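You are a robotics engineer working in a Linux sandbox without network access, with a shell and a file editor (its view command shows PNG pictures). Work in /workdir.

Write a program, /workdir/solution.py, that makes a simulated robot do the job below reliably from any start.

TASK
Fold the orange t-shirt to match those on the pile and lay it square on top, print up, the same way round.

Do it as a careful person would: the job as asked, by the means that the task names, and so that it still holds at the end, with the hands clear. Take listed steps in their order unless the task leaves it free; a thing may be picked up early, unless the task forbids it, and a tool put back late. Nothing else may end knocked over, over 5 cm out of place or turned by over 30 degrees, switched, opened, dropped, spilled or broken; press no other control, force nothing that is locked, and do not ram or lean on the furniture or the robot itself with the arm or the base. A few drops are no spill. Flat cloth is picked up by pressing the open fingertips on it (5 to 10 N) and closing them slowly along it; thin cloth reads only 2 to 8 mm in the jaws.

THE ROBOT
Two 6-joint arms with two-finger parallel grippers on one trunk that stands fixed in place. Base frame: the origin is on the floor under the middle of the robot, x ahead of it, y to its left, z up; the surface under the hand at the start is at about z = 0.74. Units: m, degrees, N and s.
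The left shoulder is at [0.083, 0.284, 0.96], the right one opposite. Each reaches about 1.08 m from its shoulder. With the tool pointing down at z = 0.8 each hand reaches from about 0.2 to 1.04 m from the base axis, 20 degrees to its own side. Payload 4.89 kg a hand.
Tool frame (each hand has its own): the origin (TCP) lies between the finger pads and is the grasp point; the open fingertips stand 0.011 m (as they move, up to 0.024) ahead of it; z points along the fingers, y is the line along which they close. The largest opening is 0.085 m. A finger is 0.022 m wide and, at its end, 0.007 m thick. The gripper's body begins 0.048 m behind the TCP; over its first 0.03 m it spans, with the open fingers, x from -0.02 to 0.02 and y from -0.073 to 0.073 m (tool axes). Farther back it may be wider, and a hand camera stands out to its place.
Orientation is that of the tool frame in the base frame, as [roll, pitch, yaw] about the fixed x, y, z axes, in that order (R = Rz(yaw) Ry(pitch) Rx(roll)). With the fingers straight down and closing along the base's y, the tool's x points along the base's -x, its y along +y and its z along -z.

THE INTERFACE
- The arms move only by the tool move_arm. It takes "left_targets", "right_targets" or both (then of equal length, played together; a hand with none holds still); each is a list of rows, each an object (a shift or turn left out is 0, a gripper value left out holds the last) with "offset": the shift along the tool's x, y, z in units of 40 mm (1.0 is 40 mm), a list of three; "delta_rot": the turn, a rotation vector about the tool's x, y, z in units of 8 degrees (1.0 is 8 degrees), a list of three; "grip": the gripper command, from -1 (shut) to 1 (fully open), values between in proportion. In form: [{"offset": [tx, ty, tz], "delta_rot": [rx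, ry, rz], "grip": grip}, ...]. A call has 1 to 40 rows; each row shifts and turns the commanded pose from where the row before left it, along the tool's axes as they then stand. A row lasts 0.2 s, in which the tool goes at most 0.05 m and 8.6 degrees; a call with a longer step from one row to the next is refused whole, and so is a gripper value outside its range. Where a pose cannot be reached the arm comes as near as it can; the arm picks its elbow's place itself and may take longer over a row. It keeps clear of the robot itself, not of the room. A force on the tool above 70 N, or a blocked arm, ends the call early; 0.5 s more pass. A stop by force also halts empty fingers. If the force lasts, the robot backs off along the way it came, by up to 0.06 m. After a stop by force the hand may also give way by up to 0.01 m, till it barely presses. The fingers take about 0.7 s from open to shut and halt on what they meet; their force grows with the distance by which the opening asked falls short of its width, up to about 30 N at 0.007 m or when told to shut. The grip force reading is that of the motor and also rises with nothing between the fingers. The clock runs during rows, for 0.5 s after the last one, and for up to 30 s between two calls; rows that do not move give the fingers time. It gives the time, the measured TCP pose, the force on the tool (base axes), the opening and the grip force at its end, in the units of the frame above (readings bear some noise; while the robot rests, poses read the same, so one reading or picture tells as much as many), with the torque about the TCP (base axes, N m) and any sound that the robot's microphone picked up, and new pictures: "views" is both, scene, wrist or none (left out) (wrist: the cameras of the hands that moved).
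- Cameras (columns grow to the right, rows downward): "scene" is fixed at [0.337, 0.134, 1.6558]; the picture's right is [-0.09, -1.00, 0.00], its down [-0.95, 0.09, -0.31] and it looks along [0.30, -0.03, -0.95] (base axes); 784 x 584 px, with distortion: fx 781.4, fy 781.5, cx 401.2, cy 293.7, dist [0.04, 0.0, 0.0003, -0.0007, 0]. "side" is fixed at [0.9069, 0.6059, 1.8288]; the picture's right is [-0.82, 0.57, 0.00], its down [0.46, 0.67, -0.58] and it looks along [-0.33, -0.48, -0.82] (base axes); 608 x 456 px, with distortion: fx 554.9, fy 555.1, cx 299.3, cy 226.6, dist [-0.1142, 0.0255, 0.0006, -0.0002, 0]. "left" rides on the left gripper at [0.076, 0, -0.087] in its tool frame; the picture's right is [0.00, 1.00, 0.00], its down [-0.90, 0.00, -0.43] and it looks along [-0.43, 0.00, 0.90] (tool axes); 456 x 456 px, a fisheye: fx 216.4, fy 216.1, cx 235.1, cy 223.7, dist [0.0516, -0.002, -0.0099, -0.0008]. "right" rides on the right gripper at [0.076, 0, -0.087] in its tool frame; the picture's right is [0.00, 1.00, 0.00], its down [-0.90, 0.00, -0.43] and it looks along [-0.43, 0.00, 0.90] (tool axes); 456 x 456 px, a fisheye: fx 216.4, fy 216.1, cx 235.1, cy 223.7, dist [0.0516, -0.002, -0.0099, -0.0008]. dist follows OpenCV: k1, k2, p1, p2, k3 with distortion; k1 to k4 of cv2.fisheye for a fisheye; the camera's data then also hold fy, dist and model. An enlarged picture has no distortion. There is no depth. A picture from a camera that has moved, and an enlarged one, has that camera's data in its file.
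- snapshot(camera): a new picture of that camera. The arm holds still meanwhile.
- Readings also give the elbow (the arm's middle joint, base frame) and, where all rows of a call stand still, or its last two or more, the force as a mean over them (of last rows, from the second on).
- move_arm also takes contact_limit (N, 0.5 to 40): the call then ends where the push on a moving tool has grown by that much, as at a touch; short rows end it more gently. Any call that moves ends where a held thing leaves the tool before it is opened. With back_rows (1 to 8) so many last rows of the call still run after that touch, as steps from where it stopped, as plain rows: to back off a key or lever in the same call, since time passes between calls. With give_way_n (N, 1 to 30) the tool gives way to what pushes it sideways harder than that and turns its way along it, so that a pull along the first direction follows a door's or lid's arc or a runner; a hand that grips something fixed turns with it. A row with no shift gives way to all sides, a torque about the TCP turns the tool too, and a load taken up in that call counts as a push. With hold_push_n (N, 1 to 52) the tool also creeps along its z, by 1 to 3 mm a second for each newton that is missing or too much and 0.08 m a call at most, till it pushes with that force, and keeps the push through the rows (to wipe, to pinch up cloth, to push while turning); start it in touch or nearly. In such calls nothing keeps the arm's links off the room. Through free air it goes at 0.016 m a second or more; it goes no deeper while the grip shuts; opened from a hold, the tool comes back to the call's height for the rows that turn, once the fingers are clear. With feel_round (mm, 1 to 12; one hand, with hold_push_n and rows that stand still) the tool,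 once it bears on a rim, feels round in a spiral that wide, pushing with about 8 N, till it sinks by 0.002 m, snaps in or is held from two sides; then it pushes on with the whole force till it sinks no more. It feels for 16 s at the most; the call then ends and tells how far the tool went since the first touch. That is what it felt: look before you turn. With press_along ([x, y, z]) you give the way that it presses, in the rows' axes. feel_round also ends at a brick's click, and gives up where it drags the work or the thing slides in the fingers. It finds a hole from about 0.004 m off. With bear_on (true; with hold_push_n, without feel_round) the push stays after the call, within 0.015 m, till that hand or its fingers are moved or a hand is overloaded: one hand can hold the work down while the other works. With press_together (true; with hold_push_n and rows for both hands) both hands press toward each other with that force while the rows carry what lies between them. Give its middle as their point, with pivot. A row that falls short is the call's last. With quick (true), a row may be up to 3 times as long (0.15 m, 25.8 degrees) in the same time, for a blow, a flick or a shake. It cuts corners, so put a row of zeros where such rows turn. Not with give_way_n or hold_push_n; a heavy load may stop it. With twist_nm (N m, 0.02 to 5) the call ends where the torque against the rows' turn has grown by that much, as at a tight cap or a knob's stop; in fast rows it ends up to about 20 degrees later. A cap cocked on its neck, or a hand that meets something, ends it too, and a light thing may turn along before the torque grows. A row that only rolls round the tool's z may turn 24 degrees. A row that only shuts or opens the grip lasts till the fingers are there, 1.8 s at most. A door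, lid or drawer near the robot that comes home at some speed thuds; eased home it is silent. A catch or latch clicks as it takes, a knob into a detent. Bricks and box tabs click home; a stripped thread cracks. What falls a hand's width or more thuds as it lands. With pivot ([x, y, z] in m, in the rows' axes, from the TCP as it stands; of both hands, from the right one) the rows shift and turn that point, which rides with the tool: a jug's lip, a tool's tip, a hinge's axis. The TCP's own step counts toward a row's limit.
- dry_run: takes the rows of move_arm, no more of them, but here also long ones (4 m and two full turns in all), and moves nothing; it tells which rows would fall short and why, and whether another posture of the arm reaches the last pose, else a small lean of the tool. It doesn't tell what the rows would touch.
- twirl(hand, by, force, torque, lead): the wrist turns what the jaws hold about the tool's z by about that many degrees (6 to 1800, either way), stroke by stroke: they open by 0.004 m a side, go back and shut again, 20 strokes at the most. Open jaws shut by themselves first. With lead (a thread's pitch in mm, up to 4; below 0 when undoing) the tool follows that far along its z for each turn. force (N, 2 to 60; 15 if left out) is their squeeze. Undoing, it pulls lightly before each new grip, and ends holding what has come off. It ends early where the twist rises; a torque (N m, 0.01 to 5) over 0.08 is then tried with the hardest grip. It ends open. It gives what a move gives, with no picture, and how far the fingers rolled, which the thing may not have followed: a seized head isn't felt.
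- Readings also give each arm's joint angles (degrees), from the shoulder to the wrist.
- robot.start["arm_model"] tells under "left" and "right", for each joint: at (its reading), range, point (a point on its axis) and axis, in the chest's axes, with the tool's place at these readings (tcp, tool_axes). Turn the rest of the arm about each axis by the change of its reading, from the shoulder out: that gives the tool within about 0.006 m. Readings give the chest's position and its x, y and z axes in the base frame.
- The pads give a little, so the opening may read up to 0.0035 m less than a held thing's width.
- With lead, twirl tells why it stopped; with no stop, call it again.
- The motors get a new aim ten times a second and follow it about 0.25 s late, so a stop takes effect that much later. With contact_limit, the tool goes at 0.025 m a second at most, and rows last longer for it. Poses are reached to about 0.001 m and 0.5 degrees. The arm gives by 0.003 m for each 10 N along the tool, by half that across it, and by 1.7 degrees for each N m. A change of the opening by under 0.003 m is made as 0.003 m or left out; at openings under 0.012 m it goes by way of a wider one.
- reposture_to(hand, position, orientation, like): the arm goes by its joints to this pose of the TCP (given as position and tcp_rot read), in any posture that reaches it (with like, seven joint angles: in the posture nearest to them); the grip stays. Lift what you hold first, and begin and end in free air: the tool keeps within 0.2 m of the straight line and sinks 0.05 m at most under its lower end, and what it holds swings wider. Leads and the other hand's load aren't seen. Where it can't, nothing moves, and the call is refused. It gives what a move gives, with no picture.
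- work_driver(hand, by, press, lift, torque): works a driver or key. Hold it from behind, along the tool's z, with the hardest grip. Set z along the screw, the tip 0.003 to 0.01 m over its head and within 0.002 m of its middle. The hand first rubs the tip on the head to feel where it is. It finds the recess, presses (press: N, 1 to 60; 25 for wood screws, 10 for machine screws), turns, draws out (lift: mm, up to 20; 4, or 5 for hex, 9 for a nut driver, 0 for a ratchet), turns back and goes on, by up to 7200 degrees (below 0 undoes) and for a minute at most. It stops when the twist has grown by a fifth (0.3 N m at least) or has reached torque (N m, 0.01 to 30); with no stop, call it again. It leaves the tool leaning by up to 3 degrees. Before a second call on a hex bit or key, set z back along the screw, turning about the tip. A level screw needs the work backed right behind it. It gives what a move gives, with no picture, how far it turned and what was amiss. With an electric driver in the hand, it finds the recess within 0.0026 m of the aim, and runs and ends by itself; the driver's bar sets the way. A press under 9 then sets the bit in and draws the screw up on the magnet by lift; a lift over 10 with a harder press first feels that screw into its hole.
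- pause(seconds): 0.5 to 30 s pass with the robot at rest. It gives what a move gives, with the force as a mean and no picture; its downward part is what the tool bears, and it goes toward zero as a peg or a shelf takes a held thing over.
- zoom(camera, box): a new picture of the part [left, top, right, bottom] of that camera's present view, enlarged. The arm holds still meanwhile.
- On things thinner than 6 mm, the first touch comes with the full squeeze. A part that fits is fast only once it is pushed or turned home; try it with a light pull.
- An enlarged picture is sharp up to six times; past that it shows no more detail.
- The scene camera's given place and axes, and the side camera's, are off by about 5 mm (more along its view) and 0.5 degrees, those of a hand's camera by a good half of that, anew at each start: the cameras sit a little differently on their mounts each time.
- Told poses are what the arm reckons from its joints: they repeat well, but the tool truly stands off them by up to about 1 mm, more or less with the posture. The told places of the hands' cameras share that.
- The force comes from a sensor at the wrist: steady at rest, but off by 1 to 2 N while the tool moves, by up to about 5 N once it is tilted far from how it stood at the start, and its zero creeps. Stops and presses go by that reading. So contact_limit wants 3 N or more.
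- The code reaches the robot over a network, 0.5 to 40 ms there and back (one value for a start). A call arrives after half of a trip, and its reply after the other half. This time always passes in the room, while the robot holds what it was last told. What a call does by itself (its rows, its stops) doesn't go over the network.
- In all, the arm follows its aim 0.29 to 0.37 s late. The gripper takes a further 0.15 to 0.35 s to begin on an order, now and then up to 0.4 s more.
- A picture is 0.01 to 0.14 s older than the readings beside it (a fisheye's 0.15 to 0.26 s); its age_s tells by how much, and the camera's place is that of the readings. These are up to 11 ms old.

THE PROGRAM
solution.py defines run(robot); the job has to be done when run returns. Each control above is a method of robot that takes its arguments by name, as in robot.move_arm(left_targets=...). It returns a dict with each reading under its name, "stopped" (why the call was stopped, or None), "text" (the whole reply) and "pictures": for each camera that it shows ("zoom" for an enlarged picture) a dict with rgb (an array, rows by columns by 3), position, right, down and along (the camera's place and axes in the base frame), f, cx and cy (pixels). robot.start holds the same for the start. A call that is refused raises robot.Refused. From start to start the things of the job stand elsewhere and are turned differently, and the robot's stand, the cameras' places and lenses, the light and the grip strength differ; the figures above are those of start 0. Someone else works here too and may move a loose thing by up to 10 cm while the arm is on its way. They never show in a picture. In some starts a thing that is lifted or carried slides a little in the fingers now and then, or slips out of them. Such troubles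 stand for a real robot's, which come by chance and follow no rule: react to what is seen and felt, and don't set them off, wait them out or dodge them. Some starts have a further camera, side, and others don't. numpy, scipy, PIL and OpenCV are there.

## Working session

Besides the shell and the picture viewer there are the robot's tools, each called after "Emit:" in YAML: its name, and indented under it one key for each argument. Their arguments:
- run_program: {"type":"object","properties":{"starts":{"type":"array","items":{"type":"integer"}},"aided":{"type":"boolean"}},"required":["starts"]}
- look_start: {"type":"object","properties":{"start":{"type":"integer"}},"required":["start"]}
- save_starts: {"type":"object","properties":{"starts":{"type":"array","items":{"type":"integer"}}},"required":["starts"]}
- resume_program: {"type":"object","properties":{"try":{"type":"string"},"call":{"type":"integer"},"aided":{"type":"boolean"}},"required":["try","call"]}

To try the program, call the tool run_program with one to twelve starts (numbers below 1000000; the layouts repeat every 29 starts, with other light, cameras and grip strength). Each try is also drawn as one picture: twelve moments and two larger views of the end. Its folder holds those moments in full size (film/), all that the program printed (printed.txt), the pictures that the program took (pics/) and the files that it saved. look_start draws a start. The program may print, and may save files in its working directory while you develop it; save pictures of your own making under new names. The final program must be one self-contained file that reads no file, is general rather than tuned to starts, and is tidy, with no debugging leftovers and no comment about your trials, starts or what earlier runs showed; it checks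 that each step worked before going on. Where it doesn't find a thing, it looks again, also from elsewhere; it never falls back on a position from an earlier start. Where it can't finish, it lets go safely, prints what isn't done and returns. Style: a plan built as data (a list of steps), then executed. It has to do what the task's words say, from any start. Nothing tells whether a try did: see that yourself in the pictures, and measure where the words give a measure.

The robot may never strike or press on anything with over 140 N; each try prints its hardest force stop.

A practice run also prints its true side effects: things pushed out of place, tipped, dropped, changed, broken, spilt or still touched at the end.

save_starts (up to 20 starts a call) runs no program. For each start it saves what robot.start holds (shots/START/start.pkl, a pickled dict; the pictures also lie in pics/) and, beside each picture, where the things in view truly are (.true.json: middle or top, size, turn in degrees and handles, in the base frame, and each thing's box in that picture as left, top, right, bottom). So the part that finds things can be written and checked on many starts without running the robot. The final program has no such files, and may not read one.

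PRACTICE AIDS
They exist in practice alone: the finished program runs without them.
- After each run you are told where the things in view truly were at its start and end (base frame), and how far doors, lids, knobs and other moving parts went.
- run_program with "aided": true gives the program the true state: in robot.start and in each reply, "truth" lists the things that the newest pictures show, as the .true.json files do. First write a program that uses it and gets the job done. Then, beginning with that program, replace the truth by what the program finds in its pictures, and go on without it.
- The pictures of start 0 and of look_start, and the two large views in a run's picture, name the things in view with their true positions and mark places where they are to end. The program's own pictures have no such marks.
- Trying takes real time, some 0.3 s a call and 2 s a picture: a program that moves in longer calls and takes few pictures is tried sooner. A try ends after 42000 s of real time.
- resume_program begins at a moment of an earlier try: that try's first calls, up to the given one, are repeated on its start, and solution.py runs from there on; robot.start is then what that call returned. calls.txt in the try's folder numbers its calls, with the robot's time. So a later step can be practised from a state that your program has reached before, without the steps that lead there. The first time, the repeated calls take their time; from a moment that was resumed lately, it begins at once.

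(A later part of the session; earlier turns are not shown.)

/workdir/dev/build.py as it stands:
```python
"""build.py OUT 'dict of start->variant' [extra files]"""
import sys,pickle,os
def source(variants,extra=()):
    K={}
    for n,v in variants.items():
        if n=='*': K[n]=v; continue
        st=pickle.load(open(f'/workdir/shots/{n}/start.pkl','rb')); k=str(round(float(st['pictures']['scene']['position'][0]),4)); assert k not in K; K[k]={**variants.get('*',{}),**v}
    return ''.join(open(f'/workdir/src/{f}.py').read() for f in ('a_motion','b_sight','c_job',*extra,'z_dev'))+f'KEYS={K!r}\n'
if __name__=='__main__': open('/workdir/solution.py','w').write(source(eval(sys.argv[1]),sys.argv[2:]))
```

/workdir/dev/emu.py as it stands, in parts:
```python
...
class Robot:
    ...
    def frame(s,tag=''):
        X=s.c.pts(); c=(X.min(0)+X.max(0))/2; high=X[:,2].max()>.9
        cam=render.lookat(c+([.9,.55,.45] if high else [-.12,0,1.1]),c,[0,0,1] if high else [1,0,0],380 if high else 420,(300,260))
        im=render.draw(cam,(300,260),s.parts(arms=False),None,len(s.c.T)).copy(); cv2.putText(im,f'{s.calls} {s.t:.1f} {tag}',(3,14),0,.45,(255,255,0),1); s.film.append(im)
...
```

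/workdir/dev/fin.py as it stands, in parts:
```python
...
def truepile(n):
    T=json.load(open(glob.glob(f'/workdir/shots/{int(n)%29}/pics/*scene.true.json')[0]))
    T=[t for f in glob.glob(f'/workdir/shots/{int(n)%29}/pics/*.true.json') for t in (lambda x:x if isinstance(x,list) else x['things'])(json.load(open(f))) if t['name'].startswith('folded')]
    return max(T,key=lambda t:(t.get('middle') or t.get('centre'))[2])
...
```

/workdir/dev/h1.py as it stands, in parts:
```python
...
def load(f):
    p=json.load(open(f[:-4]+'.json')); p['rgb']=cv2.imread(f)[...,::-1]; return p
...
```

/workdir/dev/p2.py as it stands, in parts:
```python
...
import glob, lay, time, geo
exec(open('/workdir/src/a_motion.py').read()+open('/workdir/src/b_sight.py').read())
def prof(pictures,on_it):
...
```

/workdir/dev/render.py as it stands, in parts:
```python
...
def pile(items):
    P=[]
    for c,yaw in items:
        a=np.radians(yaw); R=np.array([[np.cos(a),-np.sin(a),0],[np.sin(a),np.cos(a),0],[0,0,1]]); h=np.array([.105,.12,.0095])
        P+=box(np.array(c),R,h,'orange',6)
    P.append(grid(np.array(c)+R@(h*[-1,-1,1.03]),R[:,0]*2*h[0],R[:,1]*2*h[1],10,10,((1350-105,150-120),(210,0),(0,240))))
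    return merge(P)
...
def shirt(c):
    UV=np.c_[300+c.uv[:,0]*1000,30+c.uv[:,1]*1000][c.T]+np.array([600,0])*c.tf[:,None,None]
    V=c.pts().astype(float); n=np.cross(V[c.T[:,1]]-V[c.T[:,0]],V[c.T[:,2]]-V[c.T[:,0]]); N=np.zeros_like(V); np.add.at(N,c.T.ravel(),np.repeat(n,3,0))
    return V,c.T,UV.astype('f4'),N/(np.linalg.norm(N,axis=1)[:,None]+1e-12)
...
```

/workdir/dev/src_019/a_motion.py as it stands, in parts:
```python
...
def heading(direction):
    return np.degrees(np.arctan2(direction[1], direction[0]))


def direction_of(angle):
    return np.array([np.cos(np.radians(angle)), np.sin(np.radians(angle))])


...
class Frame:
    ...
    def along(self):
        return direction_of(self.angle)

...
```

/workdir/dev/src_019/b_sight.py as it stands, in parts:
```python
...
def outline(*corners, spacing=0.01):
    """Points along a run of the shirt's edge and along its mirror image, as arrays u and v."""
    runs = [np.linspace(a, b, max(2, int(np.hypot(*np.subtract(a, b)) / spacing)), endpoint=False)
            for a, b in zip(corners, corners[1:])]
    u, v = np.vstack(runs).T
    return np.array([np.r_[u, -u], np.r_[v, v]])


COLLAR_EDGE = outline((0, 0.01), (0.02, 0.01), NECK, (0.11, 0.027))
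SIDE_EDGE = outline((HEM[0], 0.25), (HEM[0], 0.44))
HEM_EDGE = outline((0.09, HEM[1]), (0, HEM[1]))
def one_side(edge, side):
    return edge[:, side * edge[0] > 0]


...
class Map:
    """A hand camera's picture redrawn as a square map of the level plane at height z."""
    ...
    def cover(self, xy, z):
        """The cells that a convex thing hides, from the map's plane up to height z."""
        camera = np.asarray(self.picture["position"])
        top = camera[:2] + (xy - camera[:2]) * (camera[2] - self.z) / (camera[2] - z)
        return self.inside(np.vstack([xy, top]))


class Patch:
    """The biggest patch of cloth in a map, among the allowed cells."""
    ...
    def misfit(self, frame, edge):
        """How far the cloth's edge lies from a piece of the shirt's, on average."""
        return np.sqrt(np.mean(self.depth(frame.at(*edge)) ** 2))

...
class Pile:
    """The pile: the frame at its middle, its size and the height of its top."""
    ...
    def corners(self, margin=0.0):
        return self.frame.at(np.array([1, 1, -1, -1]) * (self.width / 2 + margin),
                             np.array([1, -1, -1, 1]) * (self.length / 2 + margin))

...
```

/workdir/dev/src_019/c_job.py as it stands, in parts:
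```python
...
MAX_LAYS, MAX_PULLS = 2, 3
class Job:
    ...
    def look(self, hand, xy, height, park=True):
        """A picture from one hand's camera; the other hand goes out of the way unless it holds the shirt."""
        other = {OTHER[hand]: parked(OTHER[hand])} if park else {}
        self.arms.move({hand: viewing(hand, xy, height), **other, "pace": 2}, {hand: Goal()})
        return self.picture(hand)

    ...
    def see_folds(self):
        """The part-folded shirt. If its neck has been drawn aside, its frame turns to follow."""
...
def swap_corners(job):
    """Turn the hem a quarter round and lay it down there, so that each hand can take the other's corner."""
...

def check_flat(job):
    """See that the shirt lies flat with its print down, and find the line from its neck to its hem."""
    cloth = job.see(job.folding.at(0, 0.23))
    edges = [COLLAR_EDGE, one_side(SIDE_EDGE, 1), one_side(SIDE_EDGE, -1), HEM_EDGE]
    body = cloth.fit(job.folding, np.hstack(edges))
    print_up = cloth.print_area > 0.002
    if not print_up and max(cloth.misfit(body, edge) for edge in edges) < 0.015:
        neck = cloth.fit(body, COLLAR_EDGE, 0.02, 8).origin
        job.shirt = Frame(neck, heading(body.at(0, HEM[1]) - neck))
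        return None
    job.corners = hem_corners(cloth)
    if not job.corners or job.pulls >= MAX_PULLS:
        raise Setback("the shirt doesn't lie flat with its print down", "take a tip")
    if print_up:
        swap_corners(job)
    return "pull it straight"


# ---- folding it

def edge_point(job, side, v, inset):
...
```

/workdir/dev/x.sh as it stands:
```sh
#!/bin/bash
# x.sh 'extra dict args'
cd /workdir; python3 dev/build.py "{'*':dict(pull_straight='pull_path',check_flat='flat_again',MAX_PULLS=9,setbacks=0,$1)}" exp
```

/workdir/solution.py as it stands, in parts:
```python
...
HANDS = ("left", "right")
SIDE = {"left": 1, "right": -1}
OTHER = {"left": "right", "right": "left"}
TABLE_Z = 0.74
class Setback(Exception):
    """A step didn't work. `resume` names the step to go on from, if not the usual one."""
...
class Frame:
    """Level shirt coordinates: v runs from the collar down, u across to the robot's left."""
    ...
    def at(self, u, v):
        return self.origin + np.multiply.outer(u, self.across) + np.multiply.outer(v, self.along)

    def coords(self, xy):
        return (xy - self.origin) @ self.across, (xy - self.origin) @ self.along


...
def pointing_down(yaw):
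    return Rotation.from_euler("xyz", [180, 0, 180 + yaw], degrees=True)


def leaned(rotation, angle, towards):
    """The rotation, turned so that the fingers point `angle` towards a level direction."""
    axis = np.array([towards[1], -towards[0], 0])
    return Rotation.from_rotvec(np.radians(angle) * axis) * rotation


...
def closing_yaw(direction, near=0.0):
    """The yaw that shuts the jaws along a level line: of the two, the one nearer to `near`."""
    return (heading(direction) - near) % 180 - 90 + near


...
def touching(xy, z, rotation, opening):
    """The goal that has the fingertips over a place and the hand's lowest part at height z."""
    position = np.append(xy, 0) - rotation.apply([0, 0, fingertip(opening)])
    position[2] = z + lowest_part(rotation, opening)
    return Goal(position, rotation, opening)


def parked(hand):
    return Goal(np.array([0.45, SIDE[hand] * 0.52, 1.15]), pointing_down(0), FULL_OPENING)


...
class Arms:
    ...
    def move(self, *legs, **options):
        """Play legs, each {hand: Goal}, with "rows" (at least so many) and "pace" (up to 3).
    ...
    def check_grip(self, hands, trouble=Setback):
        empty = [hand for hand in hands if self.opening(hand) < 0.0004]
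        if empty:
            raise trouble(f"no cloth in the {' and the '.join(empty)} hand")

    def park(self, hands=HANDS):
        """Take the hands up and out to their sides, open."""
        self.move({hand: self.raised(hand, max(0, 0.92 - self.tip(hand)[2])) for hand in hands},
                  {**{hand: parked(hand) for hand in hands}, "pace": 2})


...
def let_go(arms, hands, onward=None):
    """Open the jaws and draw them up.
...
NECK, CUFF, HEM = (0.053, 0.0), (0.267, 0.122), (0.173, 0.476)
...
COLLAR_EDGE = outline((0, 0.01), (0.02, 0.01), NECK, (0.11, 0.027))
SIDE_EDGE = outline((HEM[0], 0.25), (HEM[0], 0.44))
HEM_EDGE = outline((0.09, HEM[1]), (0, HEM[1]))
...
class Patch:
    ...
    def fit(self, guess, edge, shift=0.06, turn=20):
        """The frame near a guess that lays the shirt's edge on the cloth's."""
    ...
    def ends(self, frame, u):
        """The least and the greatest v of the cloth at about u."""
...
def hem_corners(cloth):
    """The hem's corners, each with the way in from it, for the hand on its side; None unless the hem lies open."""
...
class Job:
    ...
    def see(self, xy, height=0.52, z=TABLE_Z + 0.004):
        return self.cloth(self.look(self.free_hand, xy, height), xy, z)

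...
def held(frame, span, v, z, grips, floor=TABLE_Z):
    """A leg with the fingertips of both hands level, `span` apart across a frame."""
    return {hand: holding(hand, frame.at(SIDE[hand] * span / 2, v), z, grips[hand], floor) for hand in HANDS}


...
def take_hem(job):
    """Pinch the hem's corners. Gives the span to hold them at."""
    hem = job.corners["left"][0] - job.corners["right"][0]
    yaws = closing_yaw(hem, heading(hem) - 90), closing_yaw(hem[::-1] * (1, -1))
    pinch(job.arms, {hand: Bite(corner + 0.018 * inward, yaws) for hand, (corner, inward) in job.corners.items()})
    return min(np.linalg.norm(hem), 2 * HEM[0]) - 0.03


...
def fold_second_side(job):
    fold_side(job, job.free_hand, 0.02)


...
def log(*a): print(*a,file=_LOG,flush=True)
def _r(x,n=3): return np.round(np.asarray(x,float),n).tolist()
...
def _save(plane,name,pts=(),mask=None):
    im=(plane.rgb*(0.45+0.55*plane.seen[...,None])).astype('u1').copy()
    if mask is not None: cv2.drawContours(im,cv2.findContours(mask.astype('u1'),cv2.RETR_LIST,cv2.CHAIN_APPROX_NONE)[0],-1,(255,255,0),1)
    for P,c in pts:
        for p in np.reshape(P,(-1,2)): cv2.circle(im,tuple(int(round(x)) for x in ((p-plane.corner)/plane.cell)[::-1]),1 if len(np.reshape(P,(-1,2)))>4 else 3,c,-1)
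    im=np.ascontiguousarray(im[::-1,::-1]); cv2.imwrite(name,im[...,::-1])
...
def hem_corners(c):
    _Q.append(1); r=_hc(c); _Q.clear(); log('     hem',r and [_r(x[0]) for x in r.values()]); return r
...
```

View /workdir/view/a.jpg

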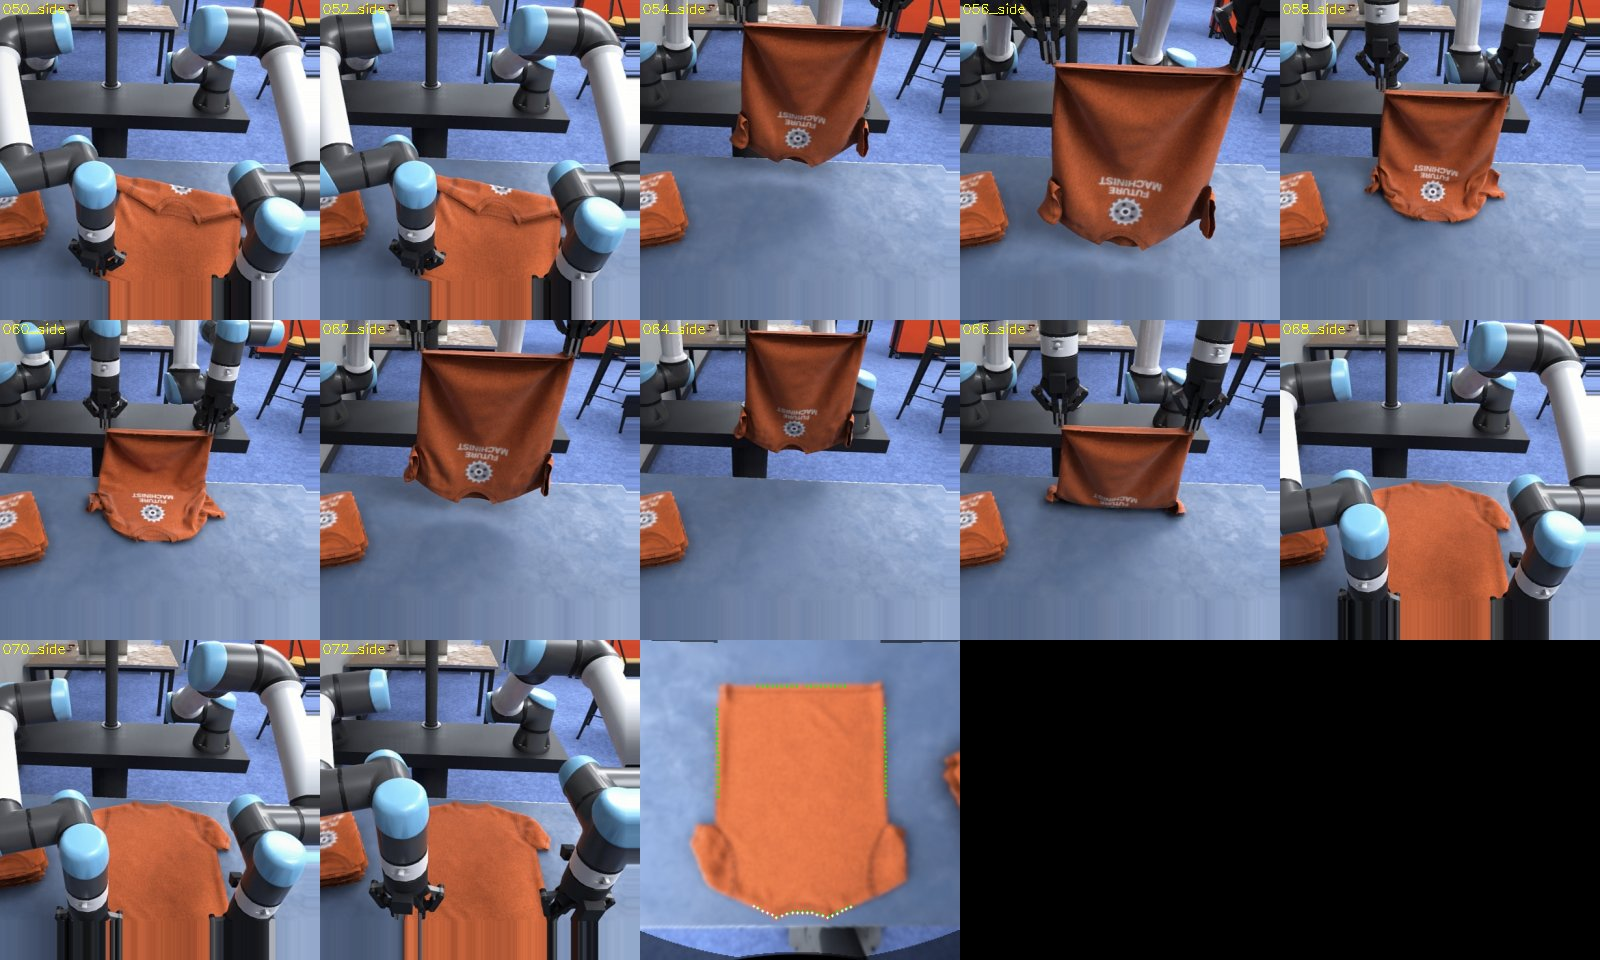

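```bash
cd /workdir; cat > src/exp.py <<'E'


def pull_path(job):
    arms, span = job.arms, take_hem(job)
    job.pulls += 1
    flip, path = V['paths'][(job.pulls - 1) % len(V['paths'])]
    f = job.folding
    job.laid = f = Frame(f.at(0, HEM[1]), (f.angle + 360) % 360 - 180 + 360 * (f.angle == 0)) if flip else f
    grips = dict.fromkeys(HANDS, pointing_down(closing_yaw(f.across)))
    for call in path:
        arms.move(*[{**held(f, span, p[0], TABLE_Z + p[1], grips), **(p[2] if len(p) > 2 else {})} for p in call])
    arms.check_grip(HANDS)
    let_go(arms, HANDS)


def flat_again(job):
    c = job.see(job.laid.at(0, .23))
    sh = c.fit(job.laid, np.hstack([COLLAR_EDGE, SIDE_EDGE, HEM_EDGE]))
    u, v = sh.coords(c.points)
    log('     SLEEVES', _r([u[v < .2].max(), u[v < .2].min()]), 'shoulders', _r([c.ends(sh, k * .16)[0] for k in (1, -1)]), 'area %.4f' % c.area, 'neck', _r(job.laid.coords(sh.origin)))
    if job.pulls >= V.get('repeat', 1):
        raise SystemExit
    job.corners = hem_corners(c)
    return "pull it straight"
E
S="[[(-.056,.48)],[(.034,.43),(.15,.32)],[(.424,.07),(.454,.014)]]"; dev/x.sh "repeat=2,views=('none',),side=('pull_path',),paths=[(1,$S),(0,$S)]"; python3 -m py_compile solution.py
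```

```text
(no output)
```

Emit:
resume_program:
  try: "019_start107"
  call: 27
  aided: true

```text
start 107: the program ran to its end; ended at 103 s after 43 calls; force stops 0; side effects: none; picture: runs/022_start107/film.png
truly, at the start (base frame, m): orange t-shirt middle [0.532, 0.077, 0.766], its own corners (two of the hem, then the upper outer ends) [[0.48, 0.049, 0.746], [0.502, 0.098, 0.742], [0.546, 0.045, 0.741], [0.517, 0.223, 0.747]], the middle of its top edge [0.569, 0.12, 0.742], 21% lying open; folded orange t-shirt middle [0.626, -0.259, 0.792], turned -69.0 degrees; folded orange t-shirt middle [0.629, -0.253, 0.771], turned -68.0 degrees; folded orange t-shirt middle [0.627, -0.258, 0.75], turned -70.0 degrees
truly, at the end (base frame, m): orange t-shirt middle [0.665, 0.156, 0.748], its own corners (two of the hem, then the upper outer ends) [[0.853, 0.32, 0.744], [0.845, 0.007, 0.781], [0.548, -0.072, 0.747], [0.516, 0.354, 0.747]], the middle of its top edge [0.449, 0.142, 0.748], 75% lying open
```

```bash
cd /workdir; grep -E "SLEEVES|SETBACK|Trace" runs/022_start107/log.txt; python3 dev/seq.py 022_start107 6 290 .42 side -16
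```

```text
     SLEEVES [0.247, -0.213] shoulders [0.055, 0.084] area 0.1486 neck [-0.029, 0.031]
     SLEEVES [0.217, -0.225] shoulders [0.145, 0.141] area 0.1326 neck [-0.035, -0.001]
```

View /workdir/view/a.jpg

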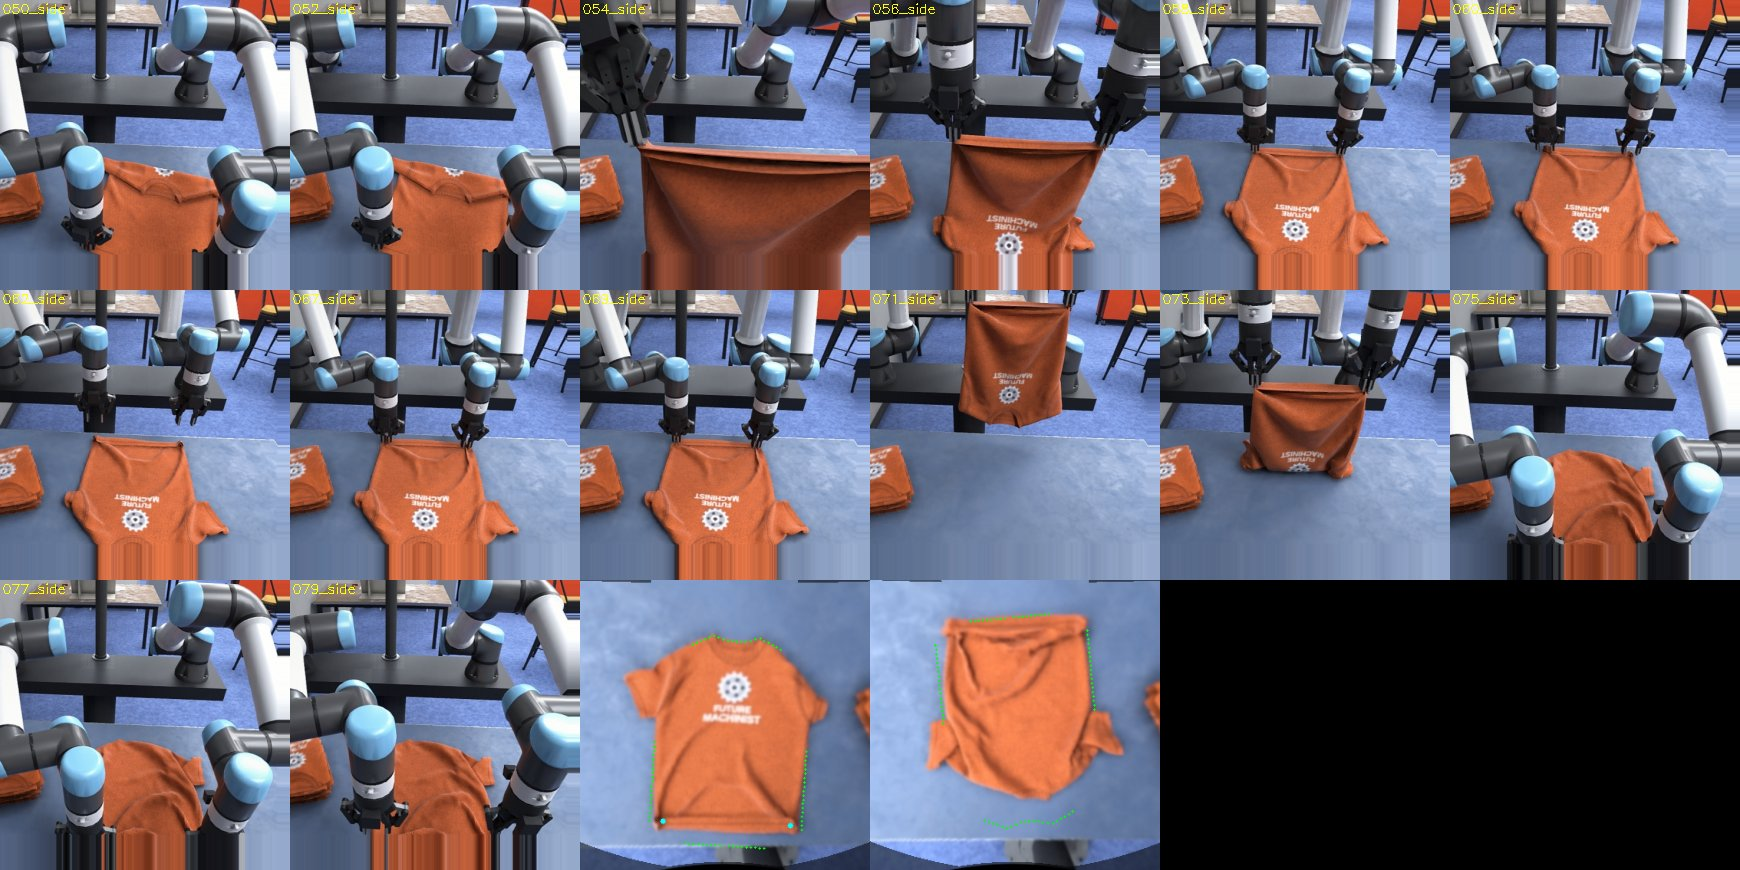

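```bash
cd /workdir; cat > dev/shoulder.py <<'E'
import sys; sys.path.insert(0,'/workdir/dev')
from fin import *
SH=outline((0.14,0.041),(0.18,0.06)); ims=[]
for R in sys.argv[1:]:
  for d in sorted(glob.glob(f'/workdir/runs/{R}_start*')):
    n=d.split('start')[1]; t=truepile(n); c=np.array(t['centre'][:2]); free='right' if c[1]>0 else 'left'; pile=Pile(Frame(c,t['yaw']-90),.215,.244,.8)
    for f in sorted(glob.glob(d+f'/pics/*_{free}.png'))[3:]:
        p=load(f)
        if p['position'][2]<1.15: continue
        try: pl=Map(p,np.array([.7,0]),.45,.744); cl=Patch(pl,~pl.cover(pile.corners(.012),.8))
        except Setback: continue
        if cl.area<.15: continue
        a=0 if pile.frame.along[0]<0 else 180; g0=Frame(cl.middle-.22*direction_of(a),a); E=[COLLAR_EDGE,one_side(SIDE_EDGE,1),one_side(SIDE_EDGE,-1),HEM_EDGE]
        body=cl.fit(g0,np.hstack(E),.08,30)
        if max(cl.misfit(body,e) for e in E)>.015: continue
        neck=cl.fit(body,COLLAR_EDGE,.02,8).origin; sh=Frame(neck,heading(body.at(0,HEM[1])-neck))
        print(R,n,'%.0f'%(1e3*max(cl.misfit(body,e) for e in E)),*['%.0f'%(1e3*cl.misfit(sh,one_side(SH,k))) for k in (1,-1)],end=' | '); break
  print()
E
python3 dev/shoulder.py 015 016 017 018 019
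```

```text
015 1 3 7 8 | 015 10 5 3 1 | 015 12 4 2 1 | 015 15 5 3 1 | 015 17 7 2 8 | 015 2 4 3 10 | 015 22 5 1 6 | 015 25 8 20 7 | 015 27 5 2 13 | 015 3 4 1 6 | 015 6 3 1 2 | 015 7 5 2 5 | 
016 11 3 1 1 | 016 13 4 2 1 | 016 16 4 4 5 | 016 19 4 5 1 | 016 2 5 1 2 | 016 26 3 3 2 | 016 4 3 2 2 | 016 5 2 3 3 | 016 6 5 2 3 | 016 7 5 3 3 | 016 8 4 1 3 | 016 9 4 6 2 | 
017 29 4 4 2 | 017 31 3 3 3 | 017 36 4 2 3 | 017 43 3 3 1 | 017 47 4 2 3 | 017 49 4 1 1 | 017 50 2 2 0 | 017 51 4 1 1 | 017 52 4 3 1 | 017 53 5 5 3 | 017 54 5 1 2 | 017 57 5 2 2 | 
018 2 5 6 1 | 018 59 3 1 1 | 018 6 4 1 1 | 018 61 3 1 2 | 018 63 5 2 1 | 018 66 5 2 1 | 018 68 5 1 1 | 018 69 3 1 2 | 018 71 4 3 1 | 018 73 7 8 2 | 018 77 2 2 1 | 018 79 8 1 4 | 
019 100 3 1 1 | 019 101 3 3 4 | 019 102 4 18 1 | 019 103 4 2 4 | 019 104 3 3 2 | 019 105 3 2 1 | 019 106 2 2 2 | 019 107 2 6 3 | 019 108 3 4 2 | 019 109 3 1 1 | 019 110 5 2 5 | 019 111 6 1 1 | 
```

```bash
cd /workdir; S="[[(-.056,.48)],[(.034,.43),(.424,.07),(.454,.014)]]"; dev/x.sh "repeat=2,views=('none',),side=('pull_path',),paths=[(0,$S)]"; python3 -m py_compile solution.py
```

```text
(no output)
```

Emit:
resume_program:
  try: "019_start102"
  call: 37
  aided: true

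```text
start 102: the program ran to its end; ended at 129 s after 43 calls; force stops 0; side effects: none; picture: runs/023_start102/film.png
truly, at the start (base frame, m): orange t-shirt middle [0.747, 0.092, 0.766], its own corners (two of the hem, then the upper outer ends) [[0.689, 0.077, 0.746], [0.721, 0.12, 0.742], [0.752, 0.058, 0.741], [0.765, 0.237, 0.747]], the middle of its top edge [0.792, 0.125, 0.742], 20% lying open; folded orange t-shirt middle [0.739, -0.34, 0.792], turned -104.0 degrees; folded orange t-shirt middle [0.744, -0.344, 0.771], turned -103.0 degrees; folded orange t-shirt middle [0.737, -0.346, 0.75], turned -106.0 degrees
truly, at the end (base frame, m): orange t-shirt middle [0.753, 0.084, 0.744], its own corners (two of the hem, then the upper outer ends) [[1.001, 0.257, 0.742], [1.003, -0.068, 0.742], [0.649, -0.088, 0.741], [0.626, 0.317, 0.745]], the middle of its top edge [0.532, 0.079, 0.742], 93% lying open
```

```bash
cd /workdir; grep -E "SLEEVES|SETBACK|Trace" runs/023_start102/log.txt; python3 dev/seq.py 023_start102 6 290 .42 side -14
```

```text
     SLEEVES [0.237, -0.221] shoulders [0.054, 0.044] area 0.1723 neck [0.004, -0.009]
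     SLEEVES [0.242, -0.22] shoulders [0.049, 0.046] area 0.1712 neck [-0.01, -0.01]
```

View /workdir/view/a.jpg

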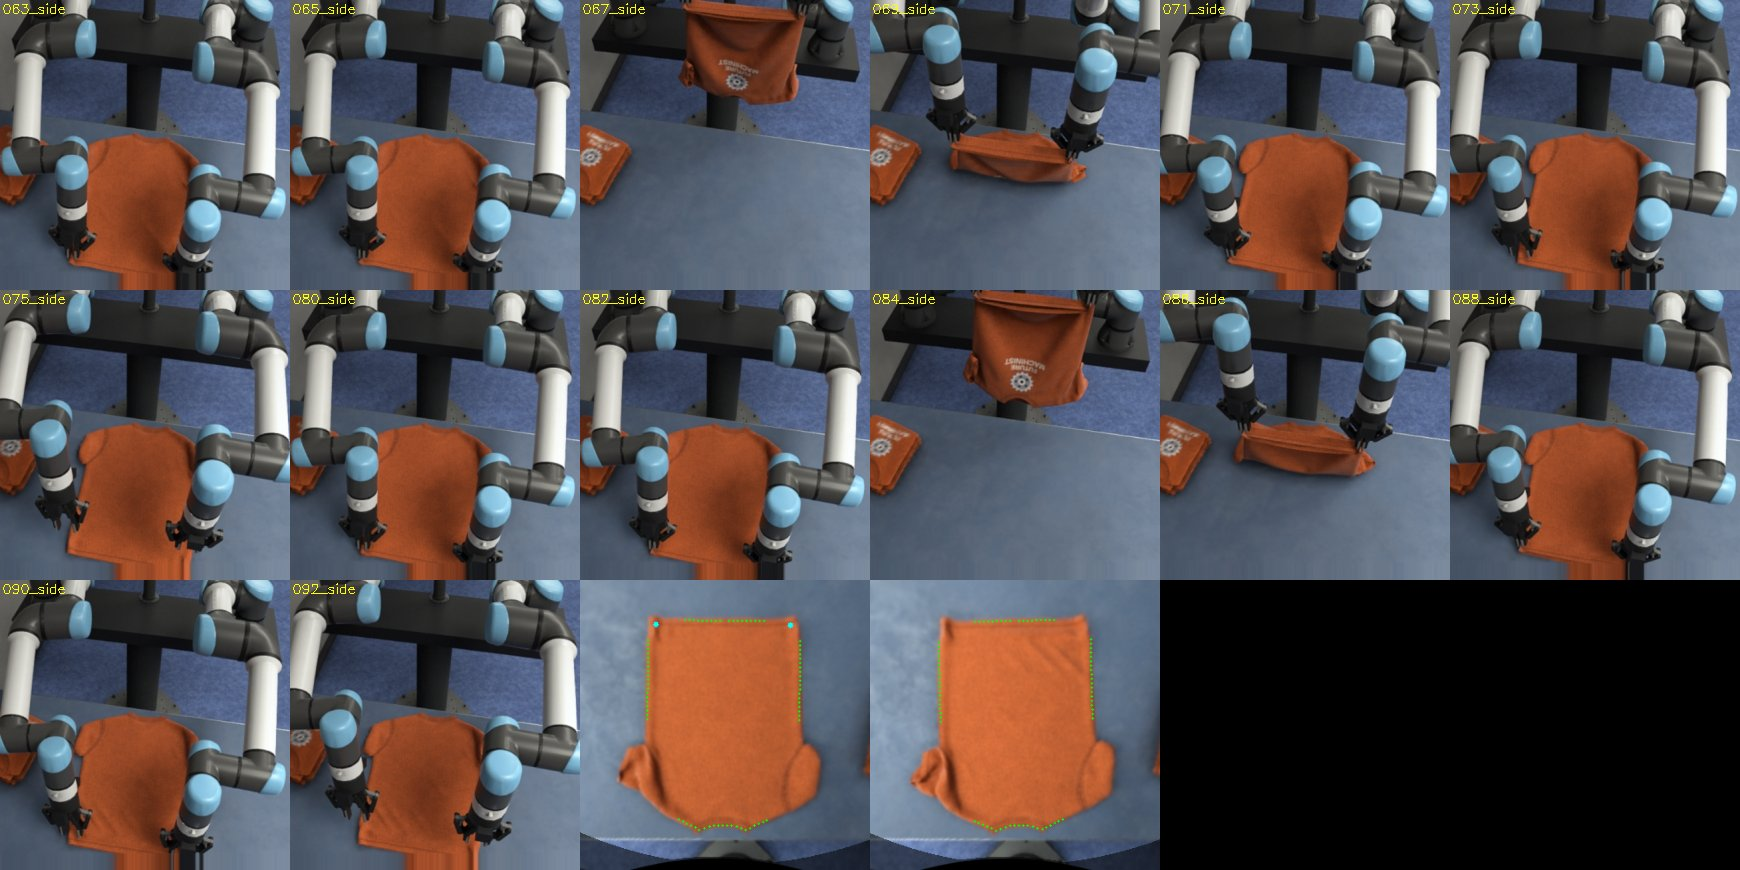

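```bash
cd /workdir; python3 - <<'E'
s=open('src/b_sight.py').read()
s=s.replace("SIDE_EDGE = outline(","SHOULDER_EDGE = outline((0.14, 0.041), (0.18, 0.06))\nSIDE_EDGE = outline(",1)
open('src/b_sight.py','w').write(s)
s=open('src/c_job.py').read()
old=s[s.index("def check_flat(job):"):s.index("# ---- folding it")]
new='''def check_flat(job):
    """See that the shirt lies flat with its print down, and find the line from its neck to its hem."""
    cloth = job.see(job.folding.at(0, 0.23))
    edges = [COLLAR_EDGE, one_side(SIDE_EDGE, 1), one_side(SIDE_EDGE, -1), HEM_EDGE]
    body = cloth.fit(job.folding, np.hstack(edges))
    neck = cloth.fit(body, COLLAR_EDGE, 0.02, 8).origin
    job.shirt = Frame(neck, heading(body.at(0, HEM[1]) - neck))
    job.corners = hem_corners(cloth) if job.pulls < MAX_PULLS else None
    print_up = cloth.print_area > 0.002
    if not print_up and max(cloth.misfit(body, edge) for edge in edges) < 0.015:
        tucked_under = max(cloth.misfit(job.shirt, one_side(SHOULDER_EDGE, side)) for side in (1, -1)) > 0.0075
        return "pull it straight" if tucked_under and job.corners else None
    if not job.corners:
        raise Setback("the shirt doesn't lie flat with its print down", "take a tip")
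    if print_up:
        swap_corners(job)
    return "pull it straight"


'''
s=s.replace(old,new); open('src/c_job.py','w').write(s)
E
for n in 100 101 108; do echo $n $(grep snapshot runs/019_start$n/calls.txt | head -13 | awk '{printf "%s@%s ",$1,$2}') $(ls runs/019_start$n/pics | grep -c side); done
cat >> src/exp.py <<'E'


def close_up(job, tag):
    p = job.look(job.free_hand, job.shirt.at(0, .12), .3)
    _save(Map(p, job.shirt.at(0, .12), .16, TABLE_Z + .01, .001), f'c{_N[0]:03d}_{tag}.png', [(job.shirt.at(np.repeat([-.1, -.05, 0, .05, .1], 3), np.tile([.05, .1, .15], 5)), (0, 255, 0))])


def sweep(job, side, z, u0=.095, u1=-.04, v0=.11, v1=.12, opening=.02, lean=0, z1=None):
    arms, sh, s = job.arms, job.shirt, SIDE[side]
    rot = leaned(pointing_down(closing_yaw(sh.along, -90 * s)), lean, -s * sh.across)
    at = lambda u, v, h: {side: touching(sh.at(s * u, v), TABLE_Z + h, rot, opening)}
    arms.move({**at(u0, v0, .1), OTHER[side]: parked(OTHER[side]), 'pace': 2})
    arms.move(at(u0, v0, z), {})
    arms.move({**at((u0 + u1) / 2, (v0 + v1) / 2, z), 'rows': 3})
    arms.move({**at(u1, v1, z1 or z), 'rows': 3}, at(u1 - .01, v1, .09))


def try_sweeps(job):
    job.shirt = job.folding
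    c = job.see_folds()
    job.shirt = c.fit(job.shirt, COLLAR_EDGE)
    close_up(job, 'before')
    for k, kw in enumerate(V['sweeps']):
        sweep(job, job.pile_hand, **kw)
        close_up(job, f'after{k}')
    raise SystemExit
E
cat > dev/cu.py <<'E'
import sys,glob,cv2,numpy as np
cols=int(sys.argv[1]); ims=[]
for R in sys.argv[2:]:
  for f in sorted(glob.glob(f'/workdir/runs/{R}*/c[0-9]*.png')):
    im=cv2.imread(f); cv2.putText(im,f.split('/')[-2]+' '+f.split('/')[-1][5:-4],(2,13),0,.45,(0,255,255),1); ims.append(im)
ims+=[ims[0]*0]*(-len(ims)%cols); cv2.imwrite('/workdir/view/a.jpg',np.vstack([np.hstack(ims[i:i+cols]) for i in range(0,len(ims),cols)]),[1,88])
E
dev/x.sh "take_tip='try_sweeps',sweeps=[dict(z=.02),dict(z=.016),dict(z=.012),dict(z=.009)]"; python3 -m py_compile solution.py
```

```text
100 2@2.3 3@2.3 5@4.5 7@5.9 9@9.4 18@27.3 28@49.0 38@70.2 40@71.3 48@85.2 56@101.5 58@102.6 66@120.3 2
101 2@2.1 3@2.2 5@4.5 7@5.9 9@9.5 18@28.6 28@50.3 38@75.7 40@76.9 53@103.8 66@130.6 68@131.8 76@153.1 2
108 2@2.3 3@2.3 5@5.5 7@6.8 9@10.0 18@29.6 28@49.7 38@71.7 40@72.9 48@87.0 56@103.9 58@105.1 66@120.6 2
```

Emit:
resume_program:
  try: "019_start101"
  call: 53
  aided: true

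```text
start 101: the program ran to its end; ended at 157 s after 35 calls; force stops 0; side effects: none; picture: runs/024_start101/film.png
truly, at the start (base frame, m): orange t-shirt middle [0.765, -0.073, 0.766], its own corners (two of the hem, then the upper outer ends) [[0.722, -0.114, 0.746], [0.73, -0.061, 0.742], [0.787, -0.1, 0.741], [0.711, 0.063, 0.747]], the middle of its top edge [0.789, -0.022, 0.742], 20% lying open; folded orange t-shirt middle [0.775, -0.397, 0.792], turned -74.0 degrees; folded orange t-shirt middle [0.78, -0.387, 0.771], turned -72.0 degrees; folded orange t-shirt middle [0.777, -0.392, 0.75], turned -75.0 degrees
truly, at the end (base frame, m): orange t-shirt middle [0.763, 0.089, 0.747], its own corners (two of the hem, then the upper outer ends) [[1.044, 0.139, 0.75], [0.979, -0.02, 0.753], [0.663, 0.162, 0.751], [0.705, 0.242, 0.741]], the middle of its top edge [0.548, 0.113, 0.742], 67% lying open; folded orange t-shirt middle [0.775, -0.397, 0.792], turned -74.0 degrees; folded orange t-shirt middle [0.78, -0.387, 0.771], turned -72.0 degrees
```

```bash
cd /workdir; grep -E "SETBACK|Trace|Error" runs/024_start101/log.txt; grep -A40 try_sweeps runs/024_start101/log.txt | grep "t=" | cut -c1-150 | head -20; python3 dev/cu.py 5 024
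```

```text
#1 [1722] t=107.5 n=10 L [0.549, 0.35, 1.3] F[0.0, -0.0, -0.0] w85.3/0 R [0.55, -0.351, 1.3] F[-1.0, -0.0, 0.0] w85.3/0 
#4 [1730] t=109.9 n=5 L [0.45, 0.52, 1.15] F[0.0, -0.0, -0.0] w85.3/0 R [0.83, -0.234, 1.072] F[0.0, -1.0, -1.0] w85.3/0 
#6 [1735] t=112.1 n=3 L [0.45, 0.52, 1.15] F[0.0, -0.0, 0.0] w85.3/0 R [0.831, -0.394, 1.074] F[-0.0, -0.0, 0.0] w85.3/0 
#8 [1744] t=116.2 n=7 L [0.777, 0.054, 1.179] F[0.0, 0.0, 0.0] w85.3/0 R [0.45, -0.52, 1.151] F[0.0, 1.0, -1.0] w85.3/0 
#10 [1749] t=117.8 n=4 L [0.727, 0.01, 0.952] F[-0.0, 0.0, -0.0] w85.3/0 R [0.45, -0.521, 1.151] F[-1.0, -0.0, -0.0] w85.3/0 
#12 [1753] t=120.0 n=7 L [0.448, 0.519, 1.149] F[0.0, -1.0, 0.0] w85.3/0 R [0.638, -0.085, 0.863] F[-1.0, -0.0, -1.0] w19.7/0 
#13 [1760] t=121.3 n=3 R [0.64, -0.086, 0.784] F[0.0, -0.0, 0.0] w19.7/0 
#14 [1776] t=122.6 n=3 R [0.645, -0.019, 0.784] F[-0.0, 0.0, -0.0] w19.7/0 
#15 [1794] t=124.3 n=5 R [0.651, 0.058, 0.854] F[0.0, 0.0, -1.0] w19.7/0 
#16 [1798] t=126.9 n=9 L [0.728, 0.009, 0.954] F[-0.0, -0.0, -0.0] w85.3/0 R [0.451, -0.52, 1.15] F[-0.0, 0.0, -0.0] w85.3/0 
#18 [1804] t=129.9 n=7 L [0.45, 0.519, 1.15] F[0.0, -0.0, 0.0] w85.3/0 R [0.639, -0.086, 0.864] F[-0.0, 1.0, 0.0] w20.1/0 
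#19 [1811] t=131.2 n=3 R [0.64, -0.087, 0.78] F[0.0, -0.0, -0.0] w20.1/0 
#20 [1829] t=132.5 n=3 R [0.645, -0.018, 0.78] F[-1.0, -0.0, -0.0] w20.1/0 
#21 [1847] t=134.3 n=5 R [0.651, 0.059, 0.855] F[0.0, 0.0, -0.0] w20.4/0 
#22 [1851] t=136.9 n=9 L [0.727, 0.01, 0.953] F[-0.0, -0.0, 0.0] w85.3/0 R [0.451, -0.52, 1.149] F[-1.0, -0.0, -0.0] w85.3/0 
#24 [1857] t=139.2 n=7 L [0.448, 0.519, 1.15] F[0.0, -0.0, -0.0] w85.3/0 R [0.638, -0.086, 0.864] F[-1.0, -1.0, 0.0] w19.7/0 
#25 [1865] t=140.4 n=3 R [0.64, -0.086, 0.776] F[-0.0, -0.0, -1.0] w19.7/0 
#26 [1883] t=141.7 n=3 R [0.645, -0.019, 0.776] F[1.0, -0.0, -0.0] w19.7/0 
#27 [1909] t=143.4 n=5 R [0.651, 0.058, 0.854] F[-1.0, -1.0, 0.0] w19.7/0 
#28 [1915] t=145.9 n=9 L [0.728, 0.009, 0.953] F[0.0, -0.0, 0.0] w85.3/0 R [0.451, -0.52, 1.151] F[-0.0, -1.0, -0.0] w85.3/0 
```

View /workdir/view/a.jpg

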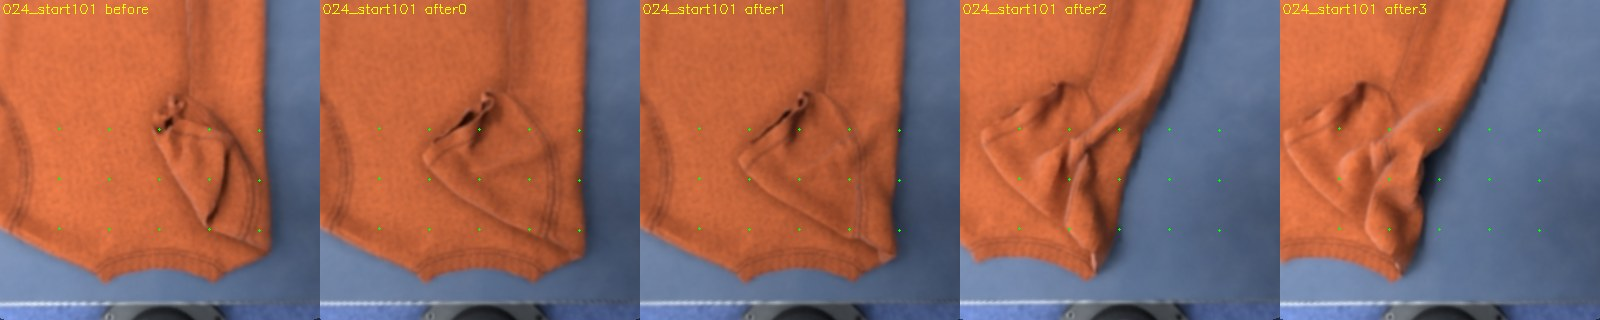

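```bash
cd /workdir; python3 - <<'E'
s=open('src/exp.py').read()
s=s.replace("""        close_up(job, f'after{k}')
    raise SystemExit""","""        close_up(job, f'after{k}')
    if V.get('sweeps2'):
        fold_second_side(job)
        job.arms.park()
        close_up(job, 'second')
        for k, kw in enumerate(V['sweeps2']):
            sweep(job, job.free_hand, **kw)
            close_up(job, f'after{k}')
    raise SystemExit""")
open('src/exp.py','w').write(s)
E
dev/x.sh "take_tip='try_sweeps',sweeps=[dict(z=.031),dict(z=.027),dict(z=.023)],sweeps2=[dict(z=.031,z1=.035),dict(z=.027,z1=.031),dict(z=.023,z1=.027),dict(z=.02,z1=.024)]"; python3 -m py_compile solution.py
```

```text
(no output)
```

Emit:
resume_program:
  try: "019_start101"
  call: 53
  aided: true

```text
start 101: the program ran to its end; ended at 206 s after 69 calls; force stops 0; side effects: none; picture: runs/025_start101/film.png
truly, at the start (base frame, m): orange t-shirt middle [0.765, -0.073, 0.766], its own corners (two of the hem, then the upper outer ends) [[0.722, -0.114, 0.746], [0.73, -0.061, 0.742], [0.787, -0.1, 0.741], [0.711, 0.063, 0.747]], the middle of its top edge [0.789, -0.022, 0.742], 20% lying open; folded orange t-shirt middle [0.775, -0.397, 0.792], turned -74.0 degrees; folded orange t-shirt middle [0.78, -0.387, 0.771], turned -72.0 degrees; folded orange t-shirt middle [0.777, -0.392, 0.75], turned -75.0 degrees
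truly, at the end (base frame, m): orange t-shirt middle [0.758, 0.011, 0.749], its own corners (two of the hem, then the upper outer ends) [[0.998, 0.043, 0.757], [0.999, 0.007, 0.756], [0.658, 0.041, 0.754], [0.659, -0.037, 0.772]], the middle of its top edge [0.54, 0.005, 0.742], 48% lying open
```

```bash
cd /workdir; grep -E "SETBACK|Trace|Error" runs/025_start101/log.txt; grep " tee " runs/025_start101/log.txt | awk '{printf "%s ",$NF}'; python3 dev/cu.py 5 025
```

```text
0.77 0.77 0.77 0.77 0.77 0.77 0.77 0.774 0.776 0.776 0.78 0.788 0.784 0.782 0.781 
```

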